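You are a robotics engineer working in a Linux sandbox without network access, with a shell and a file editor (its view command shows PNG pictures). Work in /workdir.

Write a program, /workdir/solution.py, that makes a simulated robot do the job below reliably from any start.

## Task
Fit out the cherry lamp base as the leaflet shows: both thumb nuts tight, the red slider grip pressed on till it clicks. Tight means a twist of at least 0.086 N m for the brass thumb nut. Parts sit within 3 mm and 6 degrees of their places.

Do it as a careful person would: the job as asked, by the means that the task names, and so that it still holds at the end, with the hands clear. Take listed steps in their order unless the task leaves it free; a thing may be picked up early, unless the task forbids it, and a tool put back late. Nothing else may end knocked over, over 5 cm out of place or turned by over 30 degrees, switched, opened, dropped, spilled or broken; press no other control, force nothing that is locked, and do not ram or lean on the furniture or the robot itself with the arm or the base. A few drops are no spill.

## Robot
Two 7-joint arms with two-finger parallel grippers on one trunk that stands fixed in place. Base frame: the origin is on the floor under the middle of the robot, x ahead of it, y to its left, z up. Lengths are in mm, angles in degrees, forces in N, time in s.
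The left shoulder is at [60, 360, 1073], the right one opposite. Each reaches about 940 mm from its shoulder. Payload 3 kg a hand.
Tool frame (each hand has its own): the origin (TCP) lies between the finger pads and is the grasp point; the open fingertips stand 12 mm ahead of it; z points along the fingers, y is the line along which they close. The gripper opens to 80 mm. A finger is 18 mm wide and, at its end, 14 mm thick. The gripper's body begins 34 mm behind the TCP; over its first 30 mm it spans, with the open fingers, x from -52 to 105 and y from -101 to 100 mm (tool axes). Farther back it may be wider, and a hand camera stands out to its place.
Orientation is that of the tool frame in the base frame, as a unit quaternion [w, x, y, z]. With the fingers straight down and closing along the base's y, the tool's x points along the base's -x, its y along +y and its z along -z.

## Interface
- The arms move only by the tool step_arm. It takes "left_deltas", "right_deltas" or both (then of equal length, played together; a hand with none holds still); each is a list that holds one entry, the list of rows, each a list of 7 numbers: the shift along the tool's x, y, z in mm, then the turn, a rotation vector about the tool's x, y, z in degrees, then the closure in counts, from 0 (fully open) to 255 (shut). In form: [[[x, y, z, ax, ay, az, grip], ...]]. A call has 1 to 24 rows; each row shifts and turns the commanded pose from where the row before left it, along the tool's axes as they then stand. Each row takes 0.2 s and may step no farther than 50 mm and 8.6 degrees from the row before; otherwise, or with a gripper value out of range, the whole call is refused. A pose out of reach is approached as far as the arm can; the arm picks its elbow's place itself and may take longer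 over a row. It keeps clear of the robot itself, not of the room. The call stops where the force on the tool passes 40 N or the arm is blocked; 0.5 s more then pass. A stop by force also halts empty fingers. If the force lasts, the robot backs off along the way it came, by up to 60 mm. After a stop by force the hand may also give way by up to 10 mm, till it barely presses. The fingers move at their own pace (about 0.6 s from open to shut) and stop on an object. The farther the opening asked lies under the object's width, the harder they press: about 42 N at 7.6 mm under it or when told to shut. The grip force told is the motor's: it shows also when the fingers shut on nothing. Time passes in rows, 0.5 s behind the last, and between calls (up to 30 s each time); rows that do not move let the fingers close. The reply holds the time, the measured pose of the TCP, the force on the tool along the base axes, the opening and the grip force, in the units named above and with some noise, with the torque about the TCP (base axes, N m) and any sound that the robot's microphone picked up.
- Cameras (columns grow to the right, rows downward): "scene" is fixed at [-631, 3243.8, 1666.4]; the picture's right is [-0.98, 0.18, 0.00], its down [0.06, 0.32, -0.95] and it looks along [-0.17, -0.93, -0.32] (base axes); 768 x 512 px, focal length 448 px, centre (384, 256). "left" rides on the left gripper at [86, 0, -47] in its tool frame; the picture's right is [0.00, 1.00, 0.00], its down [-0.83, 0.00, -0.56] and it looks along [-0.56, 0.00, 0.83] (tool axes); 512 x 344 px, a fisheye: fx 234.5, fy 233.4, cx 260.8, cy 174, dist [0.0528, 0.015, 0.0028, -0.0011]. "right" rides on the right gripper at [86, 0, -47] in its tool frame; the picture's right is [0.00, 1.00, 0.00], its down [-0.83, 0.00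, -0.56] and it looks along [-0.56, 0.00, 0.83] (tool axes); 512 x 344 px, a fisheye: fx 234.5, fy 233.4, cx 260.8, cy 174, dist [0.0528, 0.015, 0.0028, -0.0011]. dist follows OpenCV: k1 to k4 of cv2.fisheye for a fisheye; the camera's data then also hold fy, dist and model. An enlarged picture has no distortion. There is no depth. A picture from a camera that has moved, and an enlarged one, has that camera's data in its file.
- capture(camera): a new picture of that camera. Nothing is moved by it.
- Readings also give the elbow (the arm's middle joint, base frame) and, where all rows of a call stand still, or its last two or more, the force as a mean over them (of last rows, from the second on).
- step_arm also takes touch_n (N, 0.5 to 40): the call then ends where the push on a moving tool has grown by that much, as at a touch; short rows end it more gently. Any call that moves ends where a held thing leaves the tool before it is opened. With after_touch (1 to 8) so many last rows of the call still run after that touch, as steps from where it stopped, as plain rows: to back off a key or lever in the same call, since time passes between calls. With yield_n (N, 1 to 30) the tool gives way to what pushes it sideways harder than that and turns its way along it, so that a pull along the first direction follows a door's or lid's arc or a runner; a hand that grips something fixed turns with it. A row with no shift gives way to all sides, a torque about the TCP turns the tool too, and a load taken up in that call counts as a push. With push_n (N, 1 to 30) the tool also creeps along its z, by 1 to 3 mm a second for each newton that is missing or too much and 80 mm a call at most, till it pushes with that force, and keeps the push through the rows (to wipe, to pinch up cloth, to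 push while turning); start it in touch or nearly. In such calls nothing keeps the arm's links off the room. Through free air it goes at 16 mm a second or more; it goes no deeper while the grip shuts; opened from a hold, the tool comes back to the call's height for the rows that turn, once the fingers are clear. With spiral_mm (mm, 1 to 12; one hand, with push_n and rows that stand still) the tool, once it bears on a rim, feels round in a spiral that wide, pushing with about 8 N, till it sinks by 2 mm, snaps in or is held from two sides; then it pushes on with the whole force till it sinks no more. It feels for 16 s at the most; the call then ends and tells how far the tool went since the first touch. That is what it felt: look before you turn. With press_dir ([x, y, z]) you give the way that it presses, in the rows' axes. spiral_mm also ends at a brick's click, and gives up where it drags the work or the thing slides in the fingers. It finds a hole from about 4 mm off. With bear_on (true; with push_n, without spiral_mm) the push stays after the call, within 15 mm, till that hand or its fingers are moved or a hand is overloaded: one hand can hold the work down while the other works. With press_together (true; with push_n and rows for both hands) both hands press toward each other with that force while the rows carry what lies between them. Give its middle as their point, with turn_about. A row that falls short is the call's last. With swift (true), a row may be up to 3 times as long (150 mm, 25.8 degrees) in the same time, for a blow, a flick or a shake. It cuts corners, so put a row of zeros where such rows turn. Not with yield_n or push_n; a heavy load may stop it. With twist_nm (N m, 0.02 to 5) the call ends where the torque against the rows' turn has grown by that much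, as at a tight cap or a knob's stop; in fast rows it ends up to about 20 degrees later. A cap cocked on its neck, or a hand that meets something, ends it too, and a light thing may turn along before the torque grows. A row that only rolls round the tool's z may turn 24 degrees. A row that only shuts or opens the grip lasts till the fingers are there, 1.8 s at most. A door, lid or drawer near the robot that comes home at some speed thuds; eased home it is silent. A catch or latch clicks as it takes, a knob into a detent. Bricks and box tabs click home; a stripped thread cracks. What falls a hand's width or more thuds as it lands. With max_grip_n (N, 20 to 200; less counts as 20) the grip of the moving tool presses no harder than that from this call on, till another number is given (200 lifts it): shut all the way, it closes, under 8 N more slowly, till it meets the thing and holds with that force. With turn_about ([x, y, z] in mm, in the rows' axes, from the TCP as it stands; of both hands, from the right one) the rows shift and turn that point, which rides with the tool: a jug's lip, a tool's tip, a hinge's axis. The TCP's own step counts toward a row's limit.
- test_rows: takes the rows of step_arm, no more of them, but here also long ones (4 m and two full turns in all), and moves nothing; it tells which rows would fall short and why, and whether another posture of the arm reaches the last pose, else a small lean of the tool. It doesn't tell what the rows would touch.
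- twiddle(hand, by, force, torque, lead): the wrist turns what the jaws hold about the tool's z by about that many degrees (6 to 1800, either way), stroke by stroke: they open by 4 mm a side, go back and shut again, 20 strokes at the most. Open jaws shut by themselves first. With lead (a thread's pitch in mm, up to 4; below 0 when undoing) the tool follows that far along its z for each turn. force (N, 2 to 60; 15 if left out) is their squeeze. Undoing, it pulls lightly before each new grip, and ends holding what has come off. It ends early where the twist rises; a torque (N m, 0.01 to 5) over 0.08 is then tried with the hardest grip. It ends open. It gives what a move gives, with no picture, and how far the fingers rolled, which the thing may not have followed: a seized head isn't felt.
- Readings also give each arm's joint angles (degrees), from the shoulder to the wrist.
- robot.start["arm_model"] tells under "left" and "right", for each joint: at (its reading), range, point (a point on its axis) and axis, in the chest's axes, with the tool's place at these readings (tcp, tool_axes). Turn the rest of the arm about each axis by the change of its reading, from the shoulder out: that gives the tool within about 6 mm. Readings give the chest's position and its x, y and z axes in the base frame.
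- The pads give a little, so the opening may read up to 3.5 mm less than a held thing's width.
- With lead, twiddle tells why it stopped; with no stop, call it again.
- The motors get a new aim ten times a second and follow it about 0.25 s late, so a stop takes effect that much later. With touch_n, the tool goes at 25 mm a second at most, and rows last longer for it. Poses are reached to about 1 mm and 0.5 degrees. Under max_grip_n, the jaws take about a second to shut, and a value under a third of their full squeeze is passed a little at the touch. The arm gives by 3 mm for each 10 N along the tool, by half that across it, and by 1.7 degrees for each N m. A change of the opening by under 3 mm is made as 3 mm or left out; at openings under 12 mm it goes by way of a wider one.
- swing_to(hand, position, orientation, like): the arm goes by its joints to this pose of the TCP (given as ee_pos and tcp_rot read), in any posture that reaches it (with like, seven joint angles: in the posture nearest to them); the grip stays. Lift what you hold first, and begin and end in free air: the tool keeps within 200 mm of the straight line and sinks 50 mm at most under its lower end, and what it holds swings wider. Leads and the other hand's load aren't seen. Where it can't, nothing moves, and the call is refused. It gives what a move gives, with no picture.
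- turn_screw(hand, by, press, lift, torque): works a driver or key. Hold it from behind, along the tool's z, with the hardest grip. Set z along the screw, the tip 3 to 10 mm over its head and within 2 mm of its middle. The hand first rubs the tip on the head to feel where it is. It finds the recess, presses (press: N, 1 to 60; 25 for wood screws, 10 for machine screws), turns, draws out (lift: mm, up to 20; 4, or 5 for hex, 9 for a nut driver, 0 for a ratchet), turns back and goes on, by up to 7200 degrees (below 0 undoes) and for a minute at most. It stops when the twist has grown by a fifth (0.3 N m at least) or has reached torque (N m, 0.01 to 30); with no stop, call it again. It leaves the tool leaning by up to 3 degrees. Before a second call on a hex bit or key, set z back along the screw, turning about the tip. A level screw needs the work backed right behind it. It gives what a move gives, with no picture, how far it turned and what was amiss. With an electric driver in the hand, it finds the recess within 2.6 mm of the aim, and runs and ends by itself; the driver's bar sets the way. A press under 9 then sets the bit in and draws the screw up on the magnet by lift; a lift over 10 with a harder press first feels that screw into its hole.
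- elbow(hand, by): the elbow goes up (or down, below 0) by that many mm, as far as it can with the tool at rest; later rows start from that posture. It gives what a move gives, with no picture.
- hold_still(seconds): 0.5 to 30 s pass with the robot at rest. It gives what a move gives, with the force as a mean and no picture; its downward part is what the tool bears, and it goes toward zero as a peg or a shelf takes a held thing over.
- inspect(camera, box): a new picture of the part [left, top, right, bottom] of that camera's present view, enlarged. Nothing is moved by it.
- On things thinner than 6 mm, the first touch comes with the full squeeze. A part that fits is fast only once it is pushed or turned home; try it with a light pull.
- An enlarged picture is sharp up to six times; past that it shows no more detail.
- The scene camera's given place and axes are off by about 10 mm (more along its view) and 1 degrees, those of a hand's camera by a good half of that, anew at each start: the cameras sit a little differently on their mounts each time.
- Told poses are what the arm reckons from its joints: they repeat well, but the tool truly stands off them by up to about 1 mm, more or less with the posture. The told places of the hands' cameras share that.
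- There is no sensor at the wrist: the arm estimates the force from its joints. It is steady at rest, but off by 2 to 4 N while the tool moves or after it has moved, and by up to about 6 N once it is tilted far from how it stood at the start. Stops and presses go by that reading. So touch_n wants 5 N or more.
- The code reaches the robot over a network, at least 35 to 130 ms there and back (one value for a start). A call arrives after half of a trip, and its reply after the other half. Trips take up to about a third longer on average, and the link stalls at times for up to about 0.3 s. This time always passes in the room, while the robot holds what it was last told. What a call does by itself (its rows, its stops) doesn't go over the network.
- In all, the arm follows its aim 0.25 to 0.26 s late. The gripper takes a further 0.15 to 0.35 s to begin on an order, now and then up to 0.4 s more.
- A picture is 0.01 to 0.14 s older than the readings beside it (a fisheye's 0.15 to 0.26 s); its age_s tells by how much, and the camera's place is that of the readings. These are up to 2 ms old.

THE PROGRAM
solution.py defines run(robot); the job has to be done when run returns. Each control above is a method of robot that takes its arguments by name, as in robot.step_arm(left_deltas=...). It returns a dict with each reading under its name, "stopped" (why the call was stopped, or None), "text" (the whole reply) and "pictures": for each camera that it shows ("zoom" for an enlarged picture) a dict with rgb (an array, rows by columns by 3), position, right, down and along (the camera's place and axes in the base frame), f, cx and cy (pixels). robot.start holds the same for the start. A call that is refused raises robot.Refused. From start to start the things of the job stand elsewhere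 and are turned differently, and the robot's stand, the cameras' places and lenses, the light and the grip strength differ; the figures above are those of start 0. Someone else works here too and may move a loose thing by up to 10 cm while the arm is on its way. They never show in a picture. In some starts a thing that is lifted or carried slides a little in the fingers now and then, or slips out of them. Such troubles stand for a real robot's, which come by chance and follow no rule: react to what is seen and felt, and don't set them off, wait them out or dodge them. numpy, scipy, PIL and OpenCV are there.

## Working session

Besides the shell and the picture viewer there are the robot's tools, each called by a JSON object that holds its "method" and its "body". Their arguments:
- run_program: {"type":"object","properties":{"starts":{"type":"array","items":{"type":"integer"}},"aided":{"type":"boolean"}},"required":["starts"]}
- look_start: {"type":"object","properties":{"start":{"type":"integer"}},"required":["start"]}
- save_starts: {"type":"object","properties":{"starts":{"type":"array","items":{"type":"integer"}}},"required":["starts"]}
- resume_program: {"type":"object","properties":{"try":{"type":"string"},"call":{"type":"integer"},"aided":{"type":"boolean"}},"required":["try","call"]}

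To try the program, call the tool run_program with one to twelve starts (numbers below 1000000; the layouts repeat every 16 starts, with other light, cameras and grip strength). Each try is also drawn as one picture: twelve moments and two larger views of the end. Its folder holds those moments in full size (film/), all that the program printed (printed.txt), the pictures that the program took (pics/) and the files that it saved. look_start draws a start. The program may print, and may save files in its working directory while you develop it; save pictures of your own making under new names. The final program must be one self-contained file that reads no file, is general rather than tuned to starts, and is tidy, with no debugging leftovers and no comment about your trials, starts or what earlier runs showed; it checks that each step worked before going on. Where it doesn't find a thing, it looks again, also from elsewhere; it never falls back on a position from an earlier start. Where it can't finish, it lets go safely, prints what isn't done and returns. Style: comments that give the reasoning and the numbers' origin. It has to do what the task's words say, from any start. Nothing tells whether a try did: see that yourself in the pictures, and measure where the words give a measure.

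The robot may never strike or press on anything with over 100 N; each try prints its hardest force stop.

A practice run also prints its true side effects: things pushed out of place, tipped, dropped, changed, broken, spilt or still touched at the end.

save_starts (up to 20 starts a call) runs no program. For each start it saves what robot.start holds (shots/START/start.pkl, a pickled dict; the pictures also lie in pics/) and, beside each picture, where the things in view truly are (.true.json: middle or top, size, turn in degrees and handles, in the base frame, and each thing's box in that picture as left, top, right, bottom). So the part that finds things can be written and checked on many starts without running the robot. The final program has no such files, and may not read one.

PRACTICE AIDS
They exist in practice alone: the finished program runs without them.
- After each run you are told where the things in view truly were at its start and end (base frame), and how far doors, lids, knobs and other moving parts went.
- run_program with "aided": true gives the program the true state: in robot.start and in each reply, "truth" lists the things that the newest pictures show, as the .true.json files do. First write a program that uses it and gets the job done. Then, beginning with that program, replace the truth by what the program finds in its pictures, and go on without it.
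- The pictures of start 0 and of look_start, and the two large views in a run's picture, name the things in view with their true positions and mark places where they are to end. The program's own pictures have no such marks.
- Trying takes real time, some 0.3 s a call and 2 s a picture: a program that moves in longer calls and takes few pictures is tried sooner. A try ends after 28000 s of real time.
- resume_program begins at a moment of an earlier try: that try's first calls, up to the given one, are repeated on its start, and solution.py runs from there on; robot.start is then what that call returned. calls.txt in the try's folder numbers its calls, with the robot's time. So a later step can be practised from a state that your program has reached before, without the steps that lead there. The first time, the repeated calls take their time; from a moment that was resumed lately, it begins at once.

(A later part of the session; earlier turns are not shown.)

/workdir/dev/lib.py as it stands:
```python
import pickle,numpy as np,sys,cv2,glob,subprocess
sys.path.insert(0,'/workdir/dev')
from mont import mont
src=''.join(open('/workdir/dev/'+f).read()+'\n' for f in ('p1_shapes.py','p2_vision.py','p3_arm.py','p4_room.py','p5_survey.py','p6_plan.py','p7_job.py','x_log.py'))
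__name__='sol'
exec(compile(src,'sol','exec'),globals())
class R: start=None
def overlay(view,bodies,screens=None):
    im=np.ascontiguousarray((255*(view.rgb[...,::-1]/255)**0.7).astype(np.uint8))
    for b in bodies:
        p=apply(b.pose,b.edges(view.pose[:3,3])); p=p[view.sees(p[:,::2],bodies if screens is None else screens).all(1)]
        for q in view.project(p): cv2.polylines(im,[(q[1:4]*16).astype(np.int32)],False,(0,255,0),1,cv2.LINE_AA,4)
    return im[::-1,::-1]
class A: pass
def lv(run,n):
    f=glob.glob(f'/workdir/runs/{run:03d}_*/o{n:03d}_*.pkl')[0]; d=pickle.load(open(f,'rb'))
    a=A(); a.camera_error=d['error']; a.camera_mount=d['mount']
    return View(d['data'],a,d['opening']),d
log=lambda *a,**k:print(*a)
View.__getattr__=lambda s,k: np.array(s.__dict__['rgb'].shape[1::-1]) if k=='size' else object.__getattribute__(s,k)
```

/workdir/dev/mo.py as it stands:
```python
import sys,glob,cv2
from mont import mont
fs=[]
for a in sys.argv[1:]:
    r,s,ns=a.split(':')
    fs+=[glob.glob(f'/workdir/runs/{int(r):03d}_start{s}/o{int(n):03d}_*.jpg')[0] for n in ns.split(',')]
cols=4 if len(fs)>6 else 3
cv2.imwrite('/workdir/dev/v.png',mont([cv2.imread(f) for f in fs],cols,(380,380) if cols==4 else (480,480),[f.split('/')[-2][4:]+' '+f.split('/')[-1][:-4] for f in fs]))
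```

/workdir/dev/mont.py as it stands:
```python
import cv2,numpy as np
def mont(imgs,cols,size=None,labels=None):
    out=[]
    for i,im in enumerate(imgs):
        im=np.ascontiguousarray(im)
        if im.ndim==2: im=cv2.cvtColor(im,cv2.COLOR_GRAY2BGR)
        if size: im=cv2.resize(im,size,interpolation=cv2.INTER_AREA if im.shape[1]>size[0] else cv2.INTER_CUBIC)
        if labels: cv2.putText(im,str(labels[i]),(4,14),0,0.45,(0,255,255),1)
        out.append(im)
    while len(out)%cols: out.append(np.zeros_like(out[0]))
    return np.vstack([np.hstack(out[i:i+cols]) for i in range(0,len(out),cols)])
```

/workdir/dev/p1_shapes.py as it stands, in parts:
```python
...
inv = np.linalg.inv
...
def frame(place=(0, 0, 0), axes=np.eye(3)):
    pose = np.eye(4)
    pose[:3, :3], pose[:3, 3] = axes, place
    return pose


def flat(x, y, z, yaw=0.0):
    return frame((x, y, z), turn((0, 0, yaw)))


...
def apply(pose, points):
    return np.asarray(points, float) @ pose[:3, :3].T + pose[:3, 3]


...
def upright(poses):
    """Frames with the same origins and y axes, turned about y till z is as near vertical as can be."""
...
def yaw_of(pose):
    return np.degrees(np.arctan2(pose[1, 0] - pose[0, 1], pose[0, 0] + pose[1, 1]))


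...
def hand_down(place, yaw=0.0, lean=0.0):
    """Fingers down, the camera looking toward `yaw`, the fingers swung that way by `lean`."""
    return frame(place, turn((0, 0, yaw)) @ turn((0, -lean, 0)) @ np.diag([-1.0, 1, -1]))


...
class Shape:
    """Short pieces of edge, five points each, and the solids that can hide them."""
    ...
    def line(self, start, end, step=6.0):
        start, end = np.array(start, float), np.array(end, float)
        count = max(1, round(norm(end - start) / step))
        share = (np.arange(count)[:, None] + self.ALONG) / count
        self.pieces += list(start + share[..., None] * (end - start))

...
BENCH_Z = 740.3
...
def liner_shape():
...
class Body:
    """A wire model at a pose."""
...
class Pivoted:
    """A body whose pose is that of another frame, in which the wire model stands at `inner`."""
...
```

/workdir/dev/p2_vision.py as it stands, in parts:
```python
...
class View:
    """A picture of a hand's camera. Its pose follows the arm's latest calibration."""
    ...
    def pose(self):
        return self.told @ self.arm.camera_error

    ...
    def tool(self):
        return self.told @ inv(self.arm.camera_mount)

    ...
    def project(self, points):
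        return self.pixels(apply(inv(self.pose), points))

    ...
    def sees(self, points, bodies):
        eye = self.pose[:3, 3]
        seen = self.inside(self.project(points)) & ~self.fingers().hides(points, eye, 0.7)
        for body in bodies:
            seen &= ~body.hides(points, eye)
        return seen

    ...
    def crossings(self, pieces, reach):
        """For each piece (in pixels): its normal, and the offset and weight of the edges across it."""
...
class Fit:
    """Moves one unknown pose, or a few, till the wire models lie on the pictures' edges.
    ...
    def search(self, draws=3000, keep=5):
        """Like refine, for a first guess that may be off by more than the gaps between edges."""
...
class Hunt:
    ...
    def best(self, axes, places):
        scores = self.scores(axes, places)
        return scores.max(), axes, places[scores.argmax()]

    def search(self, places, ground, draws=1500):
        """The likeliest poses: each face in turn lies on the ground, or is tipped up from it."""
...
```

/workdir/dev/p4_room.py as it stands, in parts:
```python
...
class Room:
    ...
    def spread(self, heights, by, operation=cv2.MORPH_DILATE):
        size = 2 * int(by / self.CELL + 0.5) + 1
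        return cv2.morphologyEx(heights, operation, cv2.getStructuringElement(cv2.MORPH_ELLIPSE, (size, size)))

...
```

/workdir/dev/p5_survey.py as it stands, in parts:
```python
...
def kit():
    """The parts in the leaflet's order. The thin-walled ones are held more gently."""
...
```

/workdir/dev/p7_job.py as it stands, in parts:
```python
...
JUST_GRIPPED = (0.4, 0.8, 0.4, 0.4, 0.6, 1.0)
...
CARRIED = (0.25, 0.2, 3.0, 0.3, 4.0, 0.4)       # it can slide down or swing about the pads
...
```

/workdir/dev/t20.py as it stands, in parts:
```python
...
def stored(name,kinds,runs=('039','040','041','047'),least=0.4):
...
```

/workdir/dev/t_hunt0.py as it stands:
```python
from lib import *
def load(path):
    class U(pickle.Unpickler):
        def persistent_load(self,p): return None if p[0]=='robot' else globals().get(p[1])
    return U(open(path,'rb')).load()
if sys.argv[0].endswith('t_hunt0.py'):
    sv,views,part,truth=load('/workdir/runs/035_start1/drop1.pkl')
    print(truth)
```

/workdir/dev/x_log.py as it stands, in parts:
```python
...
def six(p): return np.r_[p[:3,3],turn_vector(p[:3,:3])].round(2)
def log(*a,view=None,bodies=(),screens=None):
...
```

View /workdir/dev/v.png

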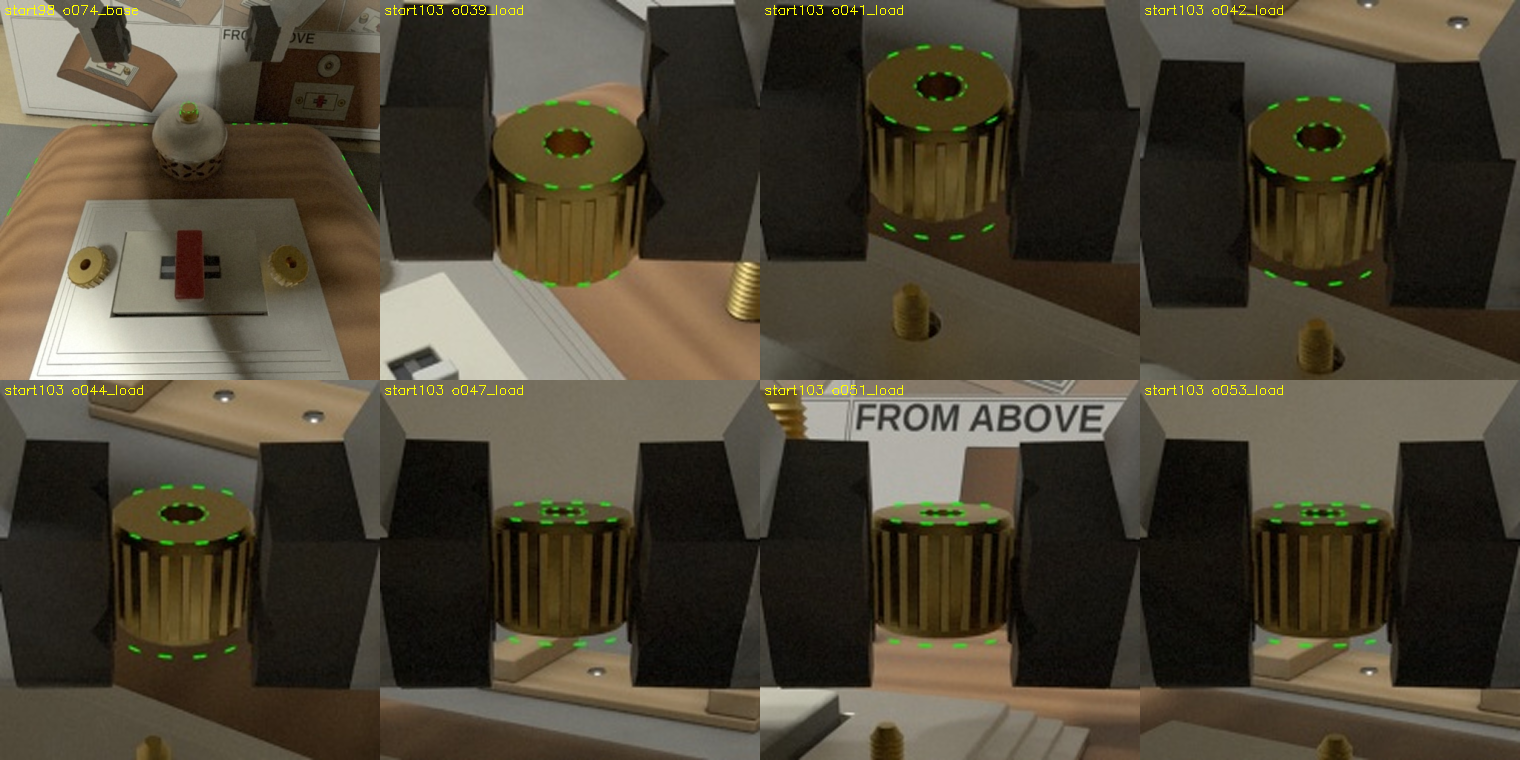

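```bash
cd /workdir/dev; cat t20.py; grep "sight pocket" ../runs/051_start98/log.txt | cut -c1-110; cd ../runs; python - <<'EOF'
import glob,re,numpy as np,collections
for f in sorted(glob.glob('05[01]_*/log.txt')+glob.glob('047_*/log.txt')+glob.glob('041_*/log.txt')):
    L=open(f).read().split('\n'); prev=None
    for i,l in enumerate(L):
        m=re.search(r'load (.*?) ([\d.]+) \[(.*?)\] ([\d.]+) (.*)#(\d+)',l)
        if not m: continue
        v=np.array(m.group(3).split(),float)
        if not m.group(5).strip() and (abs(v[2])>0.8 or abs(v[4])>2) and not ('grip' in l and ('t82' in f or 't76' in f)) and not('t103' in f and int(m.group(6))>41):
            nxt=[x for x in L[i+1:i+4] if '] down' in x][:1]
            print(f[:-8],m.group(1),prev,'->',m.group(2),v[[0,2,4]],'#'+m.group(6),'after',L[i-1].split('] ',1)[1][:24],'| next',nxt and nxt[0].split('] ',1)[1][:22])
        prev=m.group(2)
EOF
```

```text
from t_hunt0 import *
import re
def stored(name,kinds,runs=('039','040','041','047'),least=0.4):
    out=[]
    for r in runs:
        for d in sorted(glob.glob(f'/workdir/runs/{r}_*')):
            for l in open(d+'/log.txt'):
                m=re.search(r'\] (\w+) '+name+r' ([\d.]+) .*#(\d+)',l)
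                if m and m[1] in kinds and float(m[2])>least:
                    x=pickle.load(open(f'{d}/o{int(m[3]):03d}_{m[1]}.pkl','rb')); a=A(); a.camera_error=x['error']; a.camera_mount=x['mount']
                    out.append((d[-11:],m[1],float(m[2]),View(x['data'],a,x['opening']),x['poses'][0]))
    return out
if sys.argv[0].endswith('t20.py'):
    data=stored('pierced dome',('sight',))
    far=[]
    for n in (3,4):
        sv,views,place=load(f'/workdir/runs/047_start63/hunt{n}.pkl')
        for v in views:
            c=Body(dome_shape(),flat(534.2,-431.3,BENCH_Z)); Fit([v],[(c,(1,1,.01,.01,.01,.01))]).search(); far.append((0,0,0,v,c.pose))
    for name,ds in (('sight',data),('far',far)):
      print(name,len(ds))
      for rs,zs in ((np.arange(4.6,9.1,.3),np.arange(32,38.6,.75)),(np.arange(22.8,25.3,.3),np.arange(19.5,25.6,.75)),(np.arange(22.5,25.3,.3),np.arange(-1.5,3.1,.75))):
        print('     '+' '.join(f'{r:4.1f}' for r in rs))
        for z in zs[::-1]:
            row=[]
            for r in rs:
                s=Shape(); s.ring(r,z,24 if r>12 else 14); t=[]
                for _,_,_,v,pose in ds:
                    p=apply(pose,np.array(s.pieces)); b=Body(dome_shape(),pose)
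                    ok=v.sees(p[:,2],[])&~b.hides(p[:,2],v.pose[:3,3],-1.5) if r>12 else v.sees(p[:,2],[])
                    if ok.any():
                        n,o,w=v.crossings(v.project(p[ok]),3); t.append((w*np.exp(-.5*o**2)).max(1).mean())
                row.append(np.mean(t) if t else 0)
            print(f'{z:4.1f} '+' '.join(f'{100*x:4.0f}' for x in row))
[91 c58] sight pocket liner 0.53 [ 3.09  0.41  0.22 -0.    0.    0.16] #1
[106 c62] sight pocket liner 0.52 [-0.34  0.    0.07 -0.    0.   -0.06] #2
[146 c92] sight pocket liner 0.28 [-1.94 -2.54  0.    0.    0.    0.1 ] #5
[264 c130] sight pocket liner 0.3 [ 0.01 -0.64 -0.09  0.   -0.   -0.55] #14
[883 c344] sight pocket liner 0.39 [ 1.11 -0.65 -0.25 -0.    0.   -0.2 ] #19
041_start63 pocket liner 0.46 -> 0.5 [ 0.08 -3.92 -0.37] #3 after load pocket liner 0.46 [ | next down [ 0.1 -0.3  0.4] 
041_start64 pocket liner 0.52 -> 0.56 [ 0.01 -4.77  0.79] #25 after load pocket liner 0.52 [ | next down [-0.1 -0.5  0.2] 
041_start67 dimmer insert 0.72 -> 0.74 [-0.02 -1.53  0.43] #15 after load dimmer insert 0.72  | next down [ 0.4 -0.4  0.5] 
041_start69 dimmer module 0.57 -> 0.65 [ 0.07 -3.68 -0.23] #9 after load dimmer module 0.57  | next down [0.1 0.3 0.2] [-0
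041_start69 switch plate 0.62 -> 0.51 [ 0.11 -2.39 -0.07] #21 after load switch plate 0.62 [ | next down [ 0.9 -0.1  0.2] 
041_start69 slider grip 0.6 -> 0.66 [-0.06 -1.15 -0.28] #42 after load slider grip 0.6 [ 0 | next down [0.  0.4 3.4] [-0
041_start70 dimmer module 0.71 -> 0.73 [ 0.05  0.17 -2.66] #26 after load dimmer module 0.71  | next down [0.2 0.  0.4] [2.
041_start70 thumb nut 0.85 -> 0.88 [ 0.01 -2.11  0.02] #51 after load thumb nut 0.85 [ 0. | next down [-0.1 -0.1  2.2] 
041_start71 dimmer module 0.6 -> 0.62 [-0.07 -3.76 -2.49] #9 after load dimmer module 0.6 [ | next down [0.1 0.1 0.7] [3.
041_start71 dimmer module 0.62 -> 0.67 [ 0.06 -4.93 -0.08] #12 after load dimmer module 0.62  | next down [ 0.3 -0.2  0.4] 
041_start73 thumb nut 0.48 -> 0.72 [ 0.03  0.14 -3.59] #37 after load thumb nut 0.48 [ 0. | next down [ 0.5 -0.4  0.9] 
041_start73 thumb nut 0.73 -> 0.71 [-0.25 -1.1  -2.38] #40 after load thumb nut 0.73 [-0. | next down [-0.4 -0.5 -0.2] 
041_start73 slider grip 0.66 -> 0.77 [-0.05  0.06 -2.5 ] #65 after load slider grip 0.66 [  | next down [ 0.4 -0.6  0.3] 
041_start74 dimmer insert 0.73 -> 0.7 [-0.06 -2.06  0.26] #20 after down [ 0.2 -0.2 10.2] [- | next down [0.4 0.1 0.7] [-0
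047_start63 dimmer module 0.51 -> 0.59 [-0.09 -2.18 -0.06] #17 after load dimmer module 0.51  | next down [ 0.1 -0.2  2.2] 
047_start66 slider grip 0.54 -> 0.81 [-0.01  0.03 -2.54] #54 after load slider grip 0.54 [  | next down [ 0.1 -0.2  0.5] 
047_start75 slider grip 0.5 -> 0.58 [ 0.03  0.83 -0.2 ] #50 after load slider grip 0.5 [0. | next down [ 0.1 -0.6  0.7] 
047_start76 pocket liner 0.41 -> 0.36 [-0.1  -3.35 -1.2 ] #3 after load pocket liner 0.41 [ | next down [ 0.3  0.2 15.9] 
047_start76 dimmer insert 0.72 -> 0.67 [-0.03 -2.21 -1.51] #24 after load dimmer insert 0.72  | next down [ 0.1 -0.2  1.3] 
047_start76 dimmer insert 0.44 -> 0.68 [-0.09 -1.2  -1.34] #27 after load dimmer insert 0.44  | next down [-0.  -0.1  0.2] 
047_start78 slider grip 0.54 -> 0.77 [-0.04  0.24  2.5 ] #63 after load slider grip 0.54 [  | next down [0.3 0.2 1.1] [-0
047_start80 pocket liner 0.42 -> 0.44 [ 0.37 -3.34 -0.36] #6 after load pocket liner 0.42 [ | next down [0.2 0.  0.4] [1.
047_start83 thumb nut 0.85 -> 0.9 [-0.   -1.89  0.04] #44 after load thumb nut 0.85 [ 0. | next down [-0.2 -0.3  1.9] 
047_start84 slider grip 0.73 -> 0.72 [-0.07 -1.47  0.5 ] #86 after load slider grip 0.73 [  | next down [-0.7 -0.2  0.4] 
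050_start86 thumb nut 0.9 -> 0.88 [ 0.01 -0.9   0.39] #39 after load thumb nut 0.9 [ 0.0 | next down [ 0.2 -0.1  2.1] 
050_start87 dimmer module 0.55 -> 0.62 [-0.02 -0.1   2.47] #9 after load dimmer module 0.55  | next down [-0.1  0.   1.4] 
050_start90 switch plate 0.38 -> 0.25 [-0.02 -4.29  2.5 ] #36 after load switch plate 0.38 [ | next down [0.1 0.5 3.4] [-1
050_start90 switch plate 0.58 -> 0.46 [ 0.15 -2.92 -0.06] #43 after load switch plate 0.58 [ | next down [ 0.  -0.4 -0.3] 
050_start90 thumb nut 0.9 -> 0.72 [0.01 1.94 1.1 ] #57 after pull 3.5 [-0.1, 0.7, -0. | next down [ 0.4 -0.5  4.7] 
050_start91 slider grip 0.56 -> 0.6 [-0.   -1.08 -1.07] #48 after load slider grip 0.56 [  | next down [ 0.  -0.   0.3] 
050_start91 pierced dome 0.8 -> 0.76 [-0.07 -3.59  0.36] #55 after load pierced dome 0.8 [0 | next down [ 0.4 -0.4  0.8] 
050_start92 thumb nut 0.88 -> 0.86 [ 0.01 -1.7  -0.37] #37 after load thumb nut 0.88 [ 0. | next down [-0.3 -0.1  0.5] 
050_start92 slider grip 0.7 -> 0.69 [-0.04  0.06  2.45] #49 after load slider grip 0.7 [ 0 | next down [-0.2 -0.   0.8] 
050_start95 pocket liner 0.47 -> 0.55 [ 0.12 -7.77 -0.46] #3 after load pocket liner 0.47 [ | next down [ 0.3 -0.1 -0.3] 
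050_start95 pierced dome 0.46 -> 0.59 [-0.03 -1.52  3.8 ] #85 after load pierced dome 0.46 [ | next down [0.3 0.3 1. ] [-1
050_start96 pocket liner 0.49 -> 0.54 [ 0.07 -2.96  0.23] #6 after load pocket liner 0.49 [ | next down [0.1 0.3 0.1] [0.
051_start100 pocket liner 0.57 -> 0.61 [-0.   -6.19 -0.55] #6 after load pocket liner 0.57 [ | next down [ 0.5  0.3 -0. ] 
051_start100 slider grip 0.79 -> 0.72 [-0.04 -1.68  0.67] #48 after down [ 0.3 -0.1  2.3] [- | next down [ 0.1 -0.6  1.1] 
051_start101 switch plate 0.6 -> 0.6 [-0.75 -3.67  0.5 ] #27 after load switch plate 0.6 [  | next down [-0.1  0.2 -0.1] 
051_start101 pierced dome 0.55 -> 0.67 [-0.1  -0.94  0.21] #68 after load pierced dome 0.55 [ | next down [ 0.  -0.1  0.1] 
051_start102 pocket liner 0.55 -> 0.57 [ 0.09 -1.69  1.11] #3 after load pocket liner 0.55 [ | next down [0.3 0.4 1.4] [0.
051_start102 dimmer module 0.64 -> 0.72 [ 0.08 -0.68 -2.56] #13 after load dimmer module 0.64  | next down [-0.4  0.3 -0.2] 
051_start102 dimmer module 0.58 -> 0.7 [-0.1  -5.11 -0.59] #16 after load dimmer module 0.58  | next down [-0.3 -0.1 -0.3] 
051_start102 slider grip 0.59 -> 0.66 [-0.06 -1.37 -0.26] #46 after load slider grip 0.59 [  | next down [-0.1  0.1  0.3] 
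051_start103 thumb nut 0.88 -> 0.56 [0.02 5.66 0.52] #41 after pull 2.4 [0.5, 1.3, 0.5] | next down [ 0.3 -0.6  5.4] 
051_start105 slider grip 0.68 -> 0.86 [-0.   -1.16 -0.28] #49 after load slider grip 0.68 [  | next down [ 0.3 -0.2  2.7] 
051_start106 dimmer module 0.67 -> 0.63 [ 0.21 -5.95  4.85] #12 after load dimmer module 0.67  | next down [0.5 0.  1.9] [-0
051_start109 dimmer module 0.56 -> 0.65 [ 0.01 -2.22 -0.13] #9 after load dimmer module 0.56  | next down [ 0.1 -0.2  0.2] 
051_start109 dimmer insert 0.7 -> 0.69 [-0.05 -3.24  0.92] #15 after load dimmer insert 0.7 [ | next down [ 0.1 -0.2  8.6] 
051_start109 thumb nut 0.64 -> 0.65 [-0.03  1.01 -1.23] #54 after load thumb nut 0.64 [-0. | next down [ 0.1 -0.3  0.1] 
051_start109 slider grip 0.5 -> 0.71 [-0.04  0.04 -2.16] #73 after load slider grip 0.5 [ 0 | next down [-0.3 -0.2  0.4] 
051_start111 dimmer module 0.63 -> 0.69 [-0.03 -4.78 -0.16] #9 after load dimmer module 0.63  | next down [-0.4  0.1  0. ] 
051_start111 dimmer insert 0.76 -> 0.78 [-0.03 -3.55 -0.46] #15 after load dimmer insert 0.76  | next down [0.7 0.2 0.3] [-0
051_start111 pierced dome 0.81 -> 0.81 [-0.06 -4.54 -0.11] #52 after load pierced dome 0.81 [ | next down [0.2 0.2 0.5] [-0
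051_start98 pocket liner 0.36 -> 0.42 [-0.01 -3.65  0.62] #21 after load pocket liner 0.36 [ | next down [-0.1  0.2 -0.1] 
```

```bash
cd /workdir/dev; cat > t25.py <<'EOF'
from t_hunt0 import *
import re
nut=kit()[4]; g=[g for g in nut.grasps if g.fits and g.cost==0][0]
def vw(d,n):
    x=pickle.load(open(f'{d}/o{n:03d}_load.pkl','rb')); a=A(); a.camera_error=x['error']; a.camera_mount=x['mount']; return View(x['data'],a,x['opening'])
def fit(v,held,spread):
    pads=upright(v.tool@frame((0,0,8))); s=Pivoted(nut.shape,pads,inv(pads)@v.tool@held)
    sup=Fit([v],[(s,nut.spread(spread))]).search(); return round(sup,2),six(inv(pads)@s.pose)[[0,2,4]],inv(v.tool)@s.pose@s.inner
for d,ns in (('051_start103',(38,39,41,42)),('050_start90',(54,55,57)),('040_start56',(51,52,54)),('050_start92',(36,37)),('047_start83',(43,44)),('051_start103',(32,33))):
    held=inv(g.tool)
    for i,n in enumerate(ns):
        v=vw('/workdir/runs/'+d,n); a=fit(v,held,CARRIED if i else JUST_GRIPPED); b=fit(v,held,(4,0.2,3,0.3,4,0.4))
        print(d,n,a[:2],b[:2]); held=(b if b[0]>a[0]+0.08 else a)[2]
EOF
python t25.py | sed 's/np.float64//g; s/array//g'; grep -A12 "#55$" ../runs/050_start90/log.txt | cut -c1-100; python mo.py 51:98:5,14,19
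```

```text
051_start103 38 ((0.83), ([ 0.13,  0.17, -0.02])) ((0.83), ([ 0.45, -0.  , -0.36]))
051_start103 39 ((0.89), ([ 0.01, -0.02,  0.07])) ((0.89), ([ 0.14, -0.11,  0.02]))
051_start103 41 ((0.56), ([0.02, 5.6 , 0.52])) ((0.65), ([ 4.05,  3.5 , -0.92]))
051_start103 42 ((0.67), ([ 0.01,  0.09, -0.37])) ((0.7), ([ 1.12, -0.49, -0.83]))
050_start90 54 ((0.86), ([-0.43, -0.82, -0.05])) ((0.89), ([-0.2 , -1.01,  0.06]))
050_start90 55 ((0.89), ([ 0.01, -0.1 ,  0.24])) ((0.9), ([ 0.37, -0.3 ,  0.1 ]))
050_start90 57 ((0.72), ([0.01, 1.91, 1.11])) ((0.87), ([ 3.57,  0.16, -0.17]))
040_start56 51 ((0.84), ([0.31, 0.43, 0.04])) ((0.85), ([ 0.65,  0.26, -0.18]))
040_start56 52 ((0.9), ([0.  , 0.  , 0.05])) ((0.9), ([ 0.15, -0.09, -0.02]))
040_start56 54 ((0.68), ([0.02, 2.65, 1.42])) ((0.81), ([ 3.72,  0.45, -0.25]))
050_start92 36 ((0.1), ([-0.1 , -0.15, -0.03])) ((0.86), ([ 0.26, -2.01,  3.74]))
050_start92 37 ((0.88), ([-0.  , -1.75,  0.31])) ((0.88), ([-0.04, -1.72,  0.32]))
047_start83 43 ((0.85), ([-0.19, -0.38, -0.03])) ((0.88), ([ 0.41, -0.79, -0.22]))
047_start83 44 ((0.86), ([ 0.02, -1.99,  0.27])) ((0.89), ([ 0.58, -2.36,  0.05]))
051_start103 32 ((0.87), ([-0.35, -0.59, -0.05])) ((0.89), ([-0.14, -0.77, -0.04]))
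051_start103 33 ((0.88), ([ 0.02, -0.06,  0.29])) ((0.9), ([ 0.54, -0.39,  0.06]))
[789 c430] load thumb nut 0.9 [ 0.   -0.03 -0.01  0.    0.01 -0.  ] 14.8 #55
[789 c431] base 0.57 [-0.42  0.02  0.    0.   -0.    0.04] #56
[797 c437] down [-0.1  0.2  2.7] [-0.2, -0.1, 5.8] 0.3 0.6 -0.3 1.2
[803 c439] pull 3.5 [-0.1, 0.7, -0.3]
[806 c442] load thumb nut 0.72 [ 0.01 -0.01  1.94  0.    1.1  -0.  ] 15.1 #57
[813 c446] down [ 0.4 -0.5  4.7] [-1.9, -0.7, 7.1] 0.6 0.2 1.7 3.2
[819 c448] pull 4.2 [-2.8, 1.3, -1.9]
[822 c451] load thumb nut 0.63 [ 0.01 -0.03 -0.04  0.01  0.59  0.  ] 15.1 #58
[829 c455] down [-0.2 -1.   3.9] [-5.5, -3.0, 3.8] 1.2 -0.6 0.9 2.4
[835 c457] pull 0.0 [2.5, 2.6, -7.4]
[848 c459] twiddle 90.0 None [ 0.9 -1.7] [-0.3  2.  18.8]
[852 c463] down [-0.4 -0.3 -0.2] [-0.9, 0.7, -1.2] 0.1 -0.1 0.1
[902 c464] twiddle 720.0 None [0.1 2.3] [-0.4 -0.3 19.6]
```

View /workdir/dev/v.png

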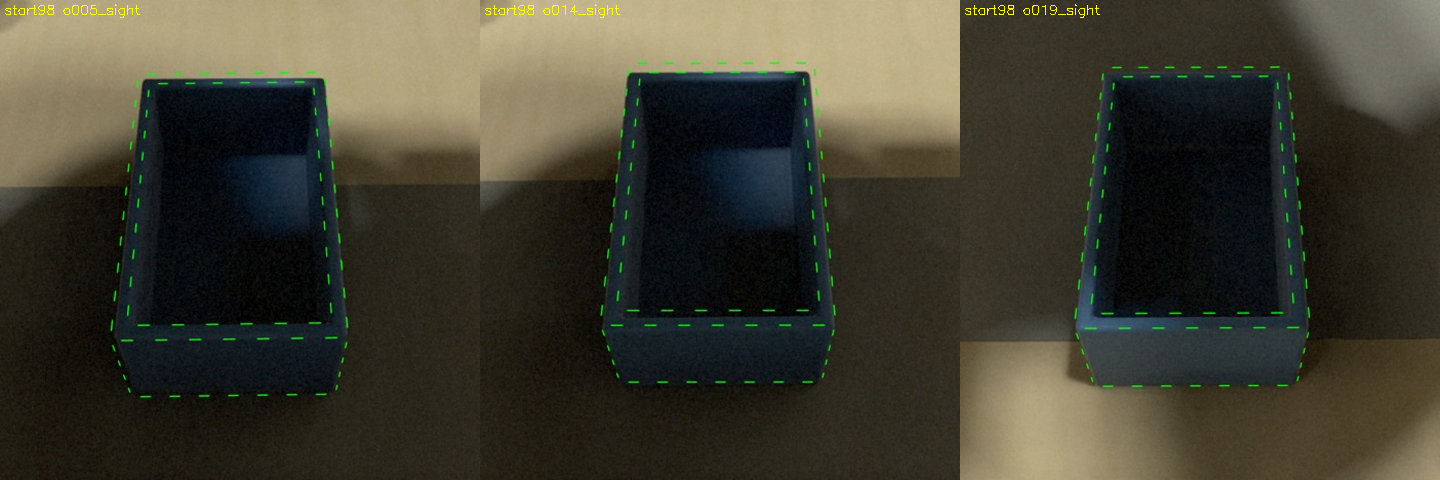

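```bash
cd /workdir/dev; cat > t26.py <<'EOF'
from t20 import *
import os
if not os.path.exists('liner.pkl'):
    data=stored('pocket liner',('sight',),('047','050','051'),0.25); out=[]
    for d,_,s,v,p in data:
        y=yaw_of(v.tool@hand_down((0,0,0))); best=[]
        for k in (0,90):
            b=Body(liner_shape(),flat(*p[:2,3],BENCH_Z,y+k)); best.append((Fit([v],[(b,(1.5,1.5,.01,.01,.01,2))]).search(),k,b.pose))
        s2,_,pose=max(best)
        if s2>0.27 and abs(p[2,3]-BENCH_Z)<2: out.append((d,s,v.data,v.arm.camera_error,v.arm.camera_mount,v.opening,pose))
    pickle.dump(out,open('liner.pkl','wb'))
ds=[]
for d,s,data,e,m,o,pose in pickle.load(open('liner.pkl','rb')):
    a=A(); a.camera_error=e; a.camera_mount=m; ds.append((d,s,View(data,a,o),pose))
if sys.argv[0].endswith('t26.py'):
  print(len(ds),np.percentile([s for _,s,_,_ in ds],(0,10,50,90)))
  offs=np.arange(-1.6,1.3,.2); print(' '*22+' '.join(f'{o:4.1f}' for o in offs))
  for name,hx,hy,z in (('top outer',33.5,21.3,26.5),('top inner',30.5,18.6,26.5),('foot',33.5,21.3,0)):
   for ax in (0,1):
    for where in ('near','far','side'):
     row=[]
     for o in offs:
      t=[]
      for _,_,v,pose in ds:
        eye=apply(inv(pose),v.pose[:3,3])
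        for sg in (-1,1):
            w='side' if abs(eye[ax])<abs(eye[1-ax]) else 'near' if sg*eye[ax]>0 else 'far'
            if w!=where or (z==0 and w!='near'): continue
            s=Shape(); s.line((sg*(hx+o),-hy+3,z),(sg*(hx+o),hy-3,z)) if ax==0 else s.line((-hx+3,sg*(hy+o),z),(hx-3,sg*(hy+o),z))
            p=apply(pose,np.array(s.pieces)); ok=v.sees(p[:,2],[])
            if ok.any():
                n,of,w=v.crossings(v.project(p[ok]),3); t.append((w*np.exp(-.5*of**2)).max(1).mean())
      row.append(np.mean(t) if t else 0)
     if any(row): print(f'{name:10}{"xy"[ax]} {where:5}{len(t):4} '+' '.join(f'{100*x:4.0f}' for x in row))
EOF
python t26.py
```

```text
63 [0.28 0.42 0.49 0.57]
                      -1.6 -1.4 -1.2 -1.0 -0.8 -0.6 -0.4 -0.2 -0.0  0.2  0.4  0.6  0.8  1.0  1.2
top outer x near   53    7    9   13   17   18   16   18   32   43   34   18   11    9    8    8
top outer x far    53   23   22   24   28   33   42   47   47   42   32   20   14    8    7    6
top outer x side   20    2    2    4   13   25   34   42   61   62   38   13    4    4    6    7
top outer y near   10   10   14   19   19   15    9    6    8   13   20   27   29   24   15   10
top outer y far    10   13   14   21   33   48   58   60   56   43   31   13    7    2    1    1
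top outer y side  106    2    2    3    5   12   25   36   55   73   56   28   12    7    7    8
top inner x near   53   12   11    9    8    6    5   10   34   59   56   37   26   17   10    8
top inner x far    53    8    7    8   10   16   23   29   31   30   28   25   25   25   23   22
top inner x side   20   11   11   11   11    9    7    9   16   22   25   21   15   10    6    4
top inner y near   10   10    9    8    7    5    9   32   69   88   63   28   11    9   10   12
top inner y far    10    2    1    4    5   13   20   30   36   42   46   43   36   26   17   13
top inner y side  106   11   10   12   18   22   18   14   19   27   25   15    7    4    3    2
foot      x near   53    9    8    8   10   19   31   43   51   48   31   15    9    8    7    8
foot      y near   10   10    9    9    8   11   16   34   51   59   46   28   19   19   17   14
```

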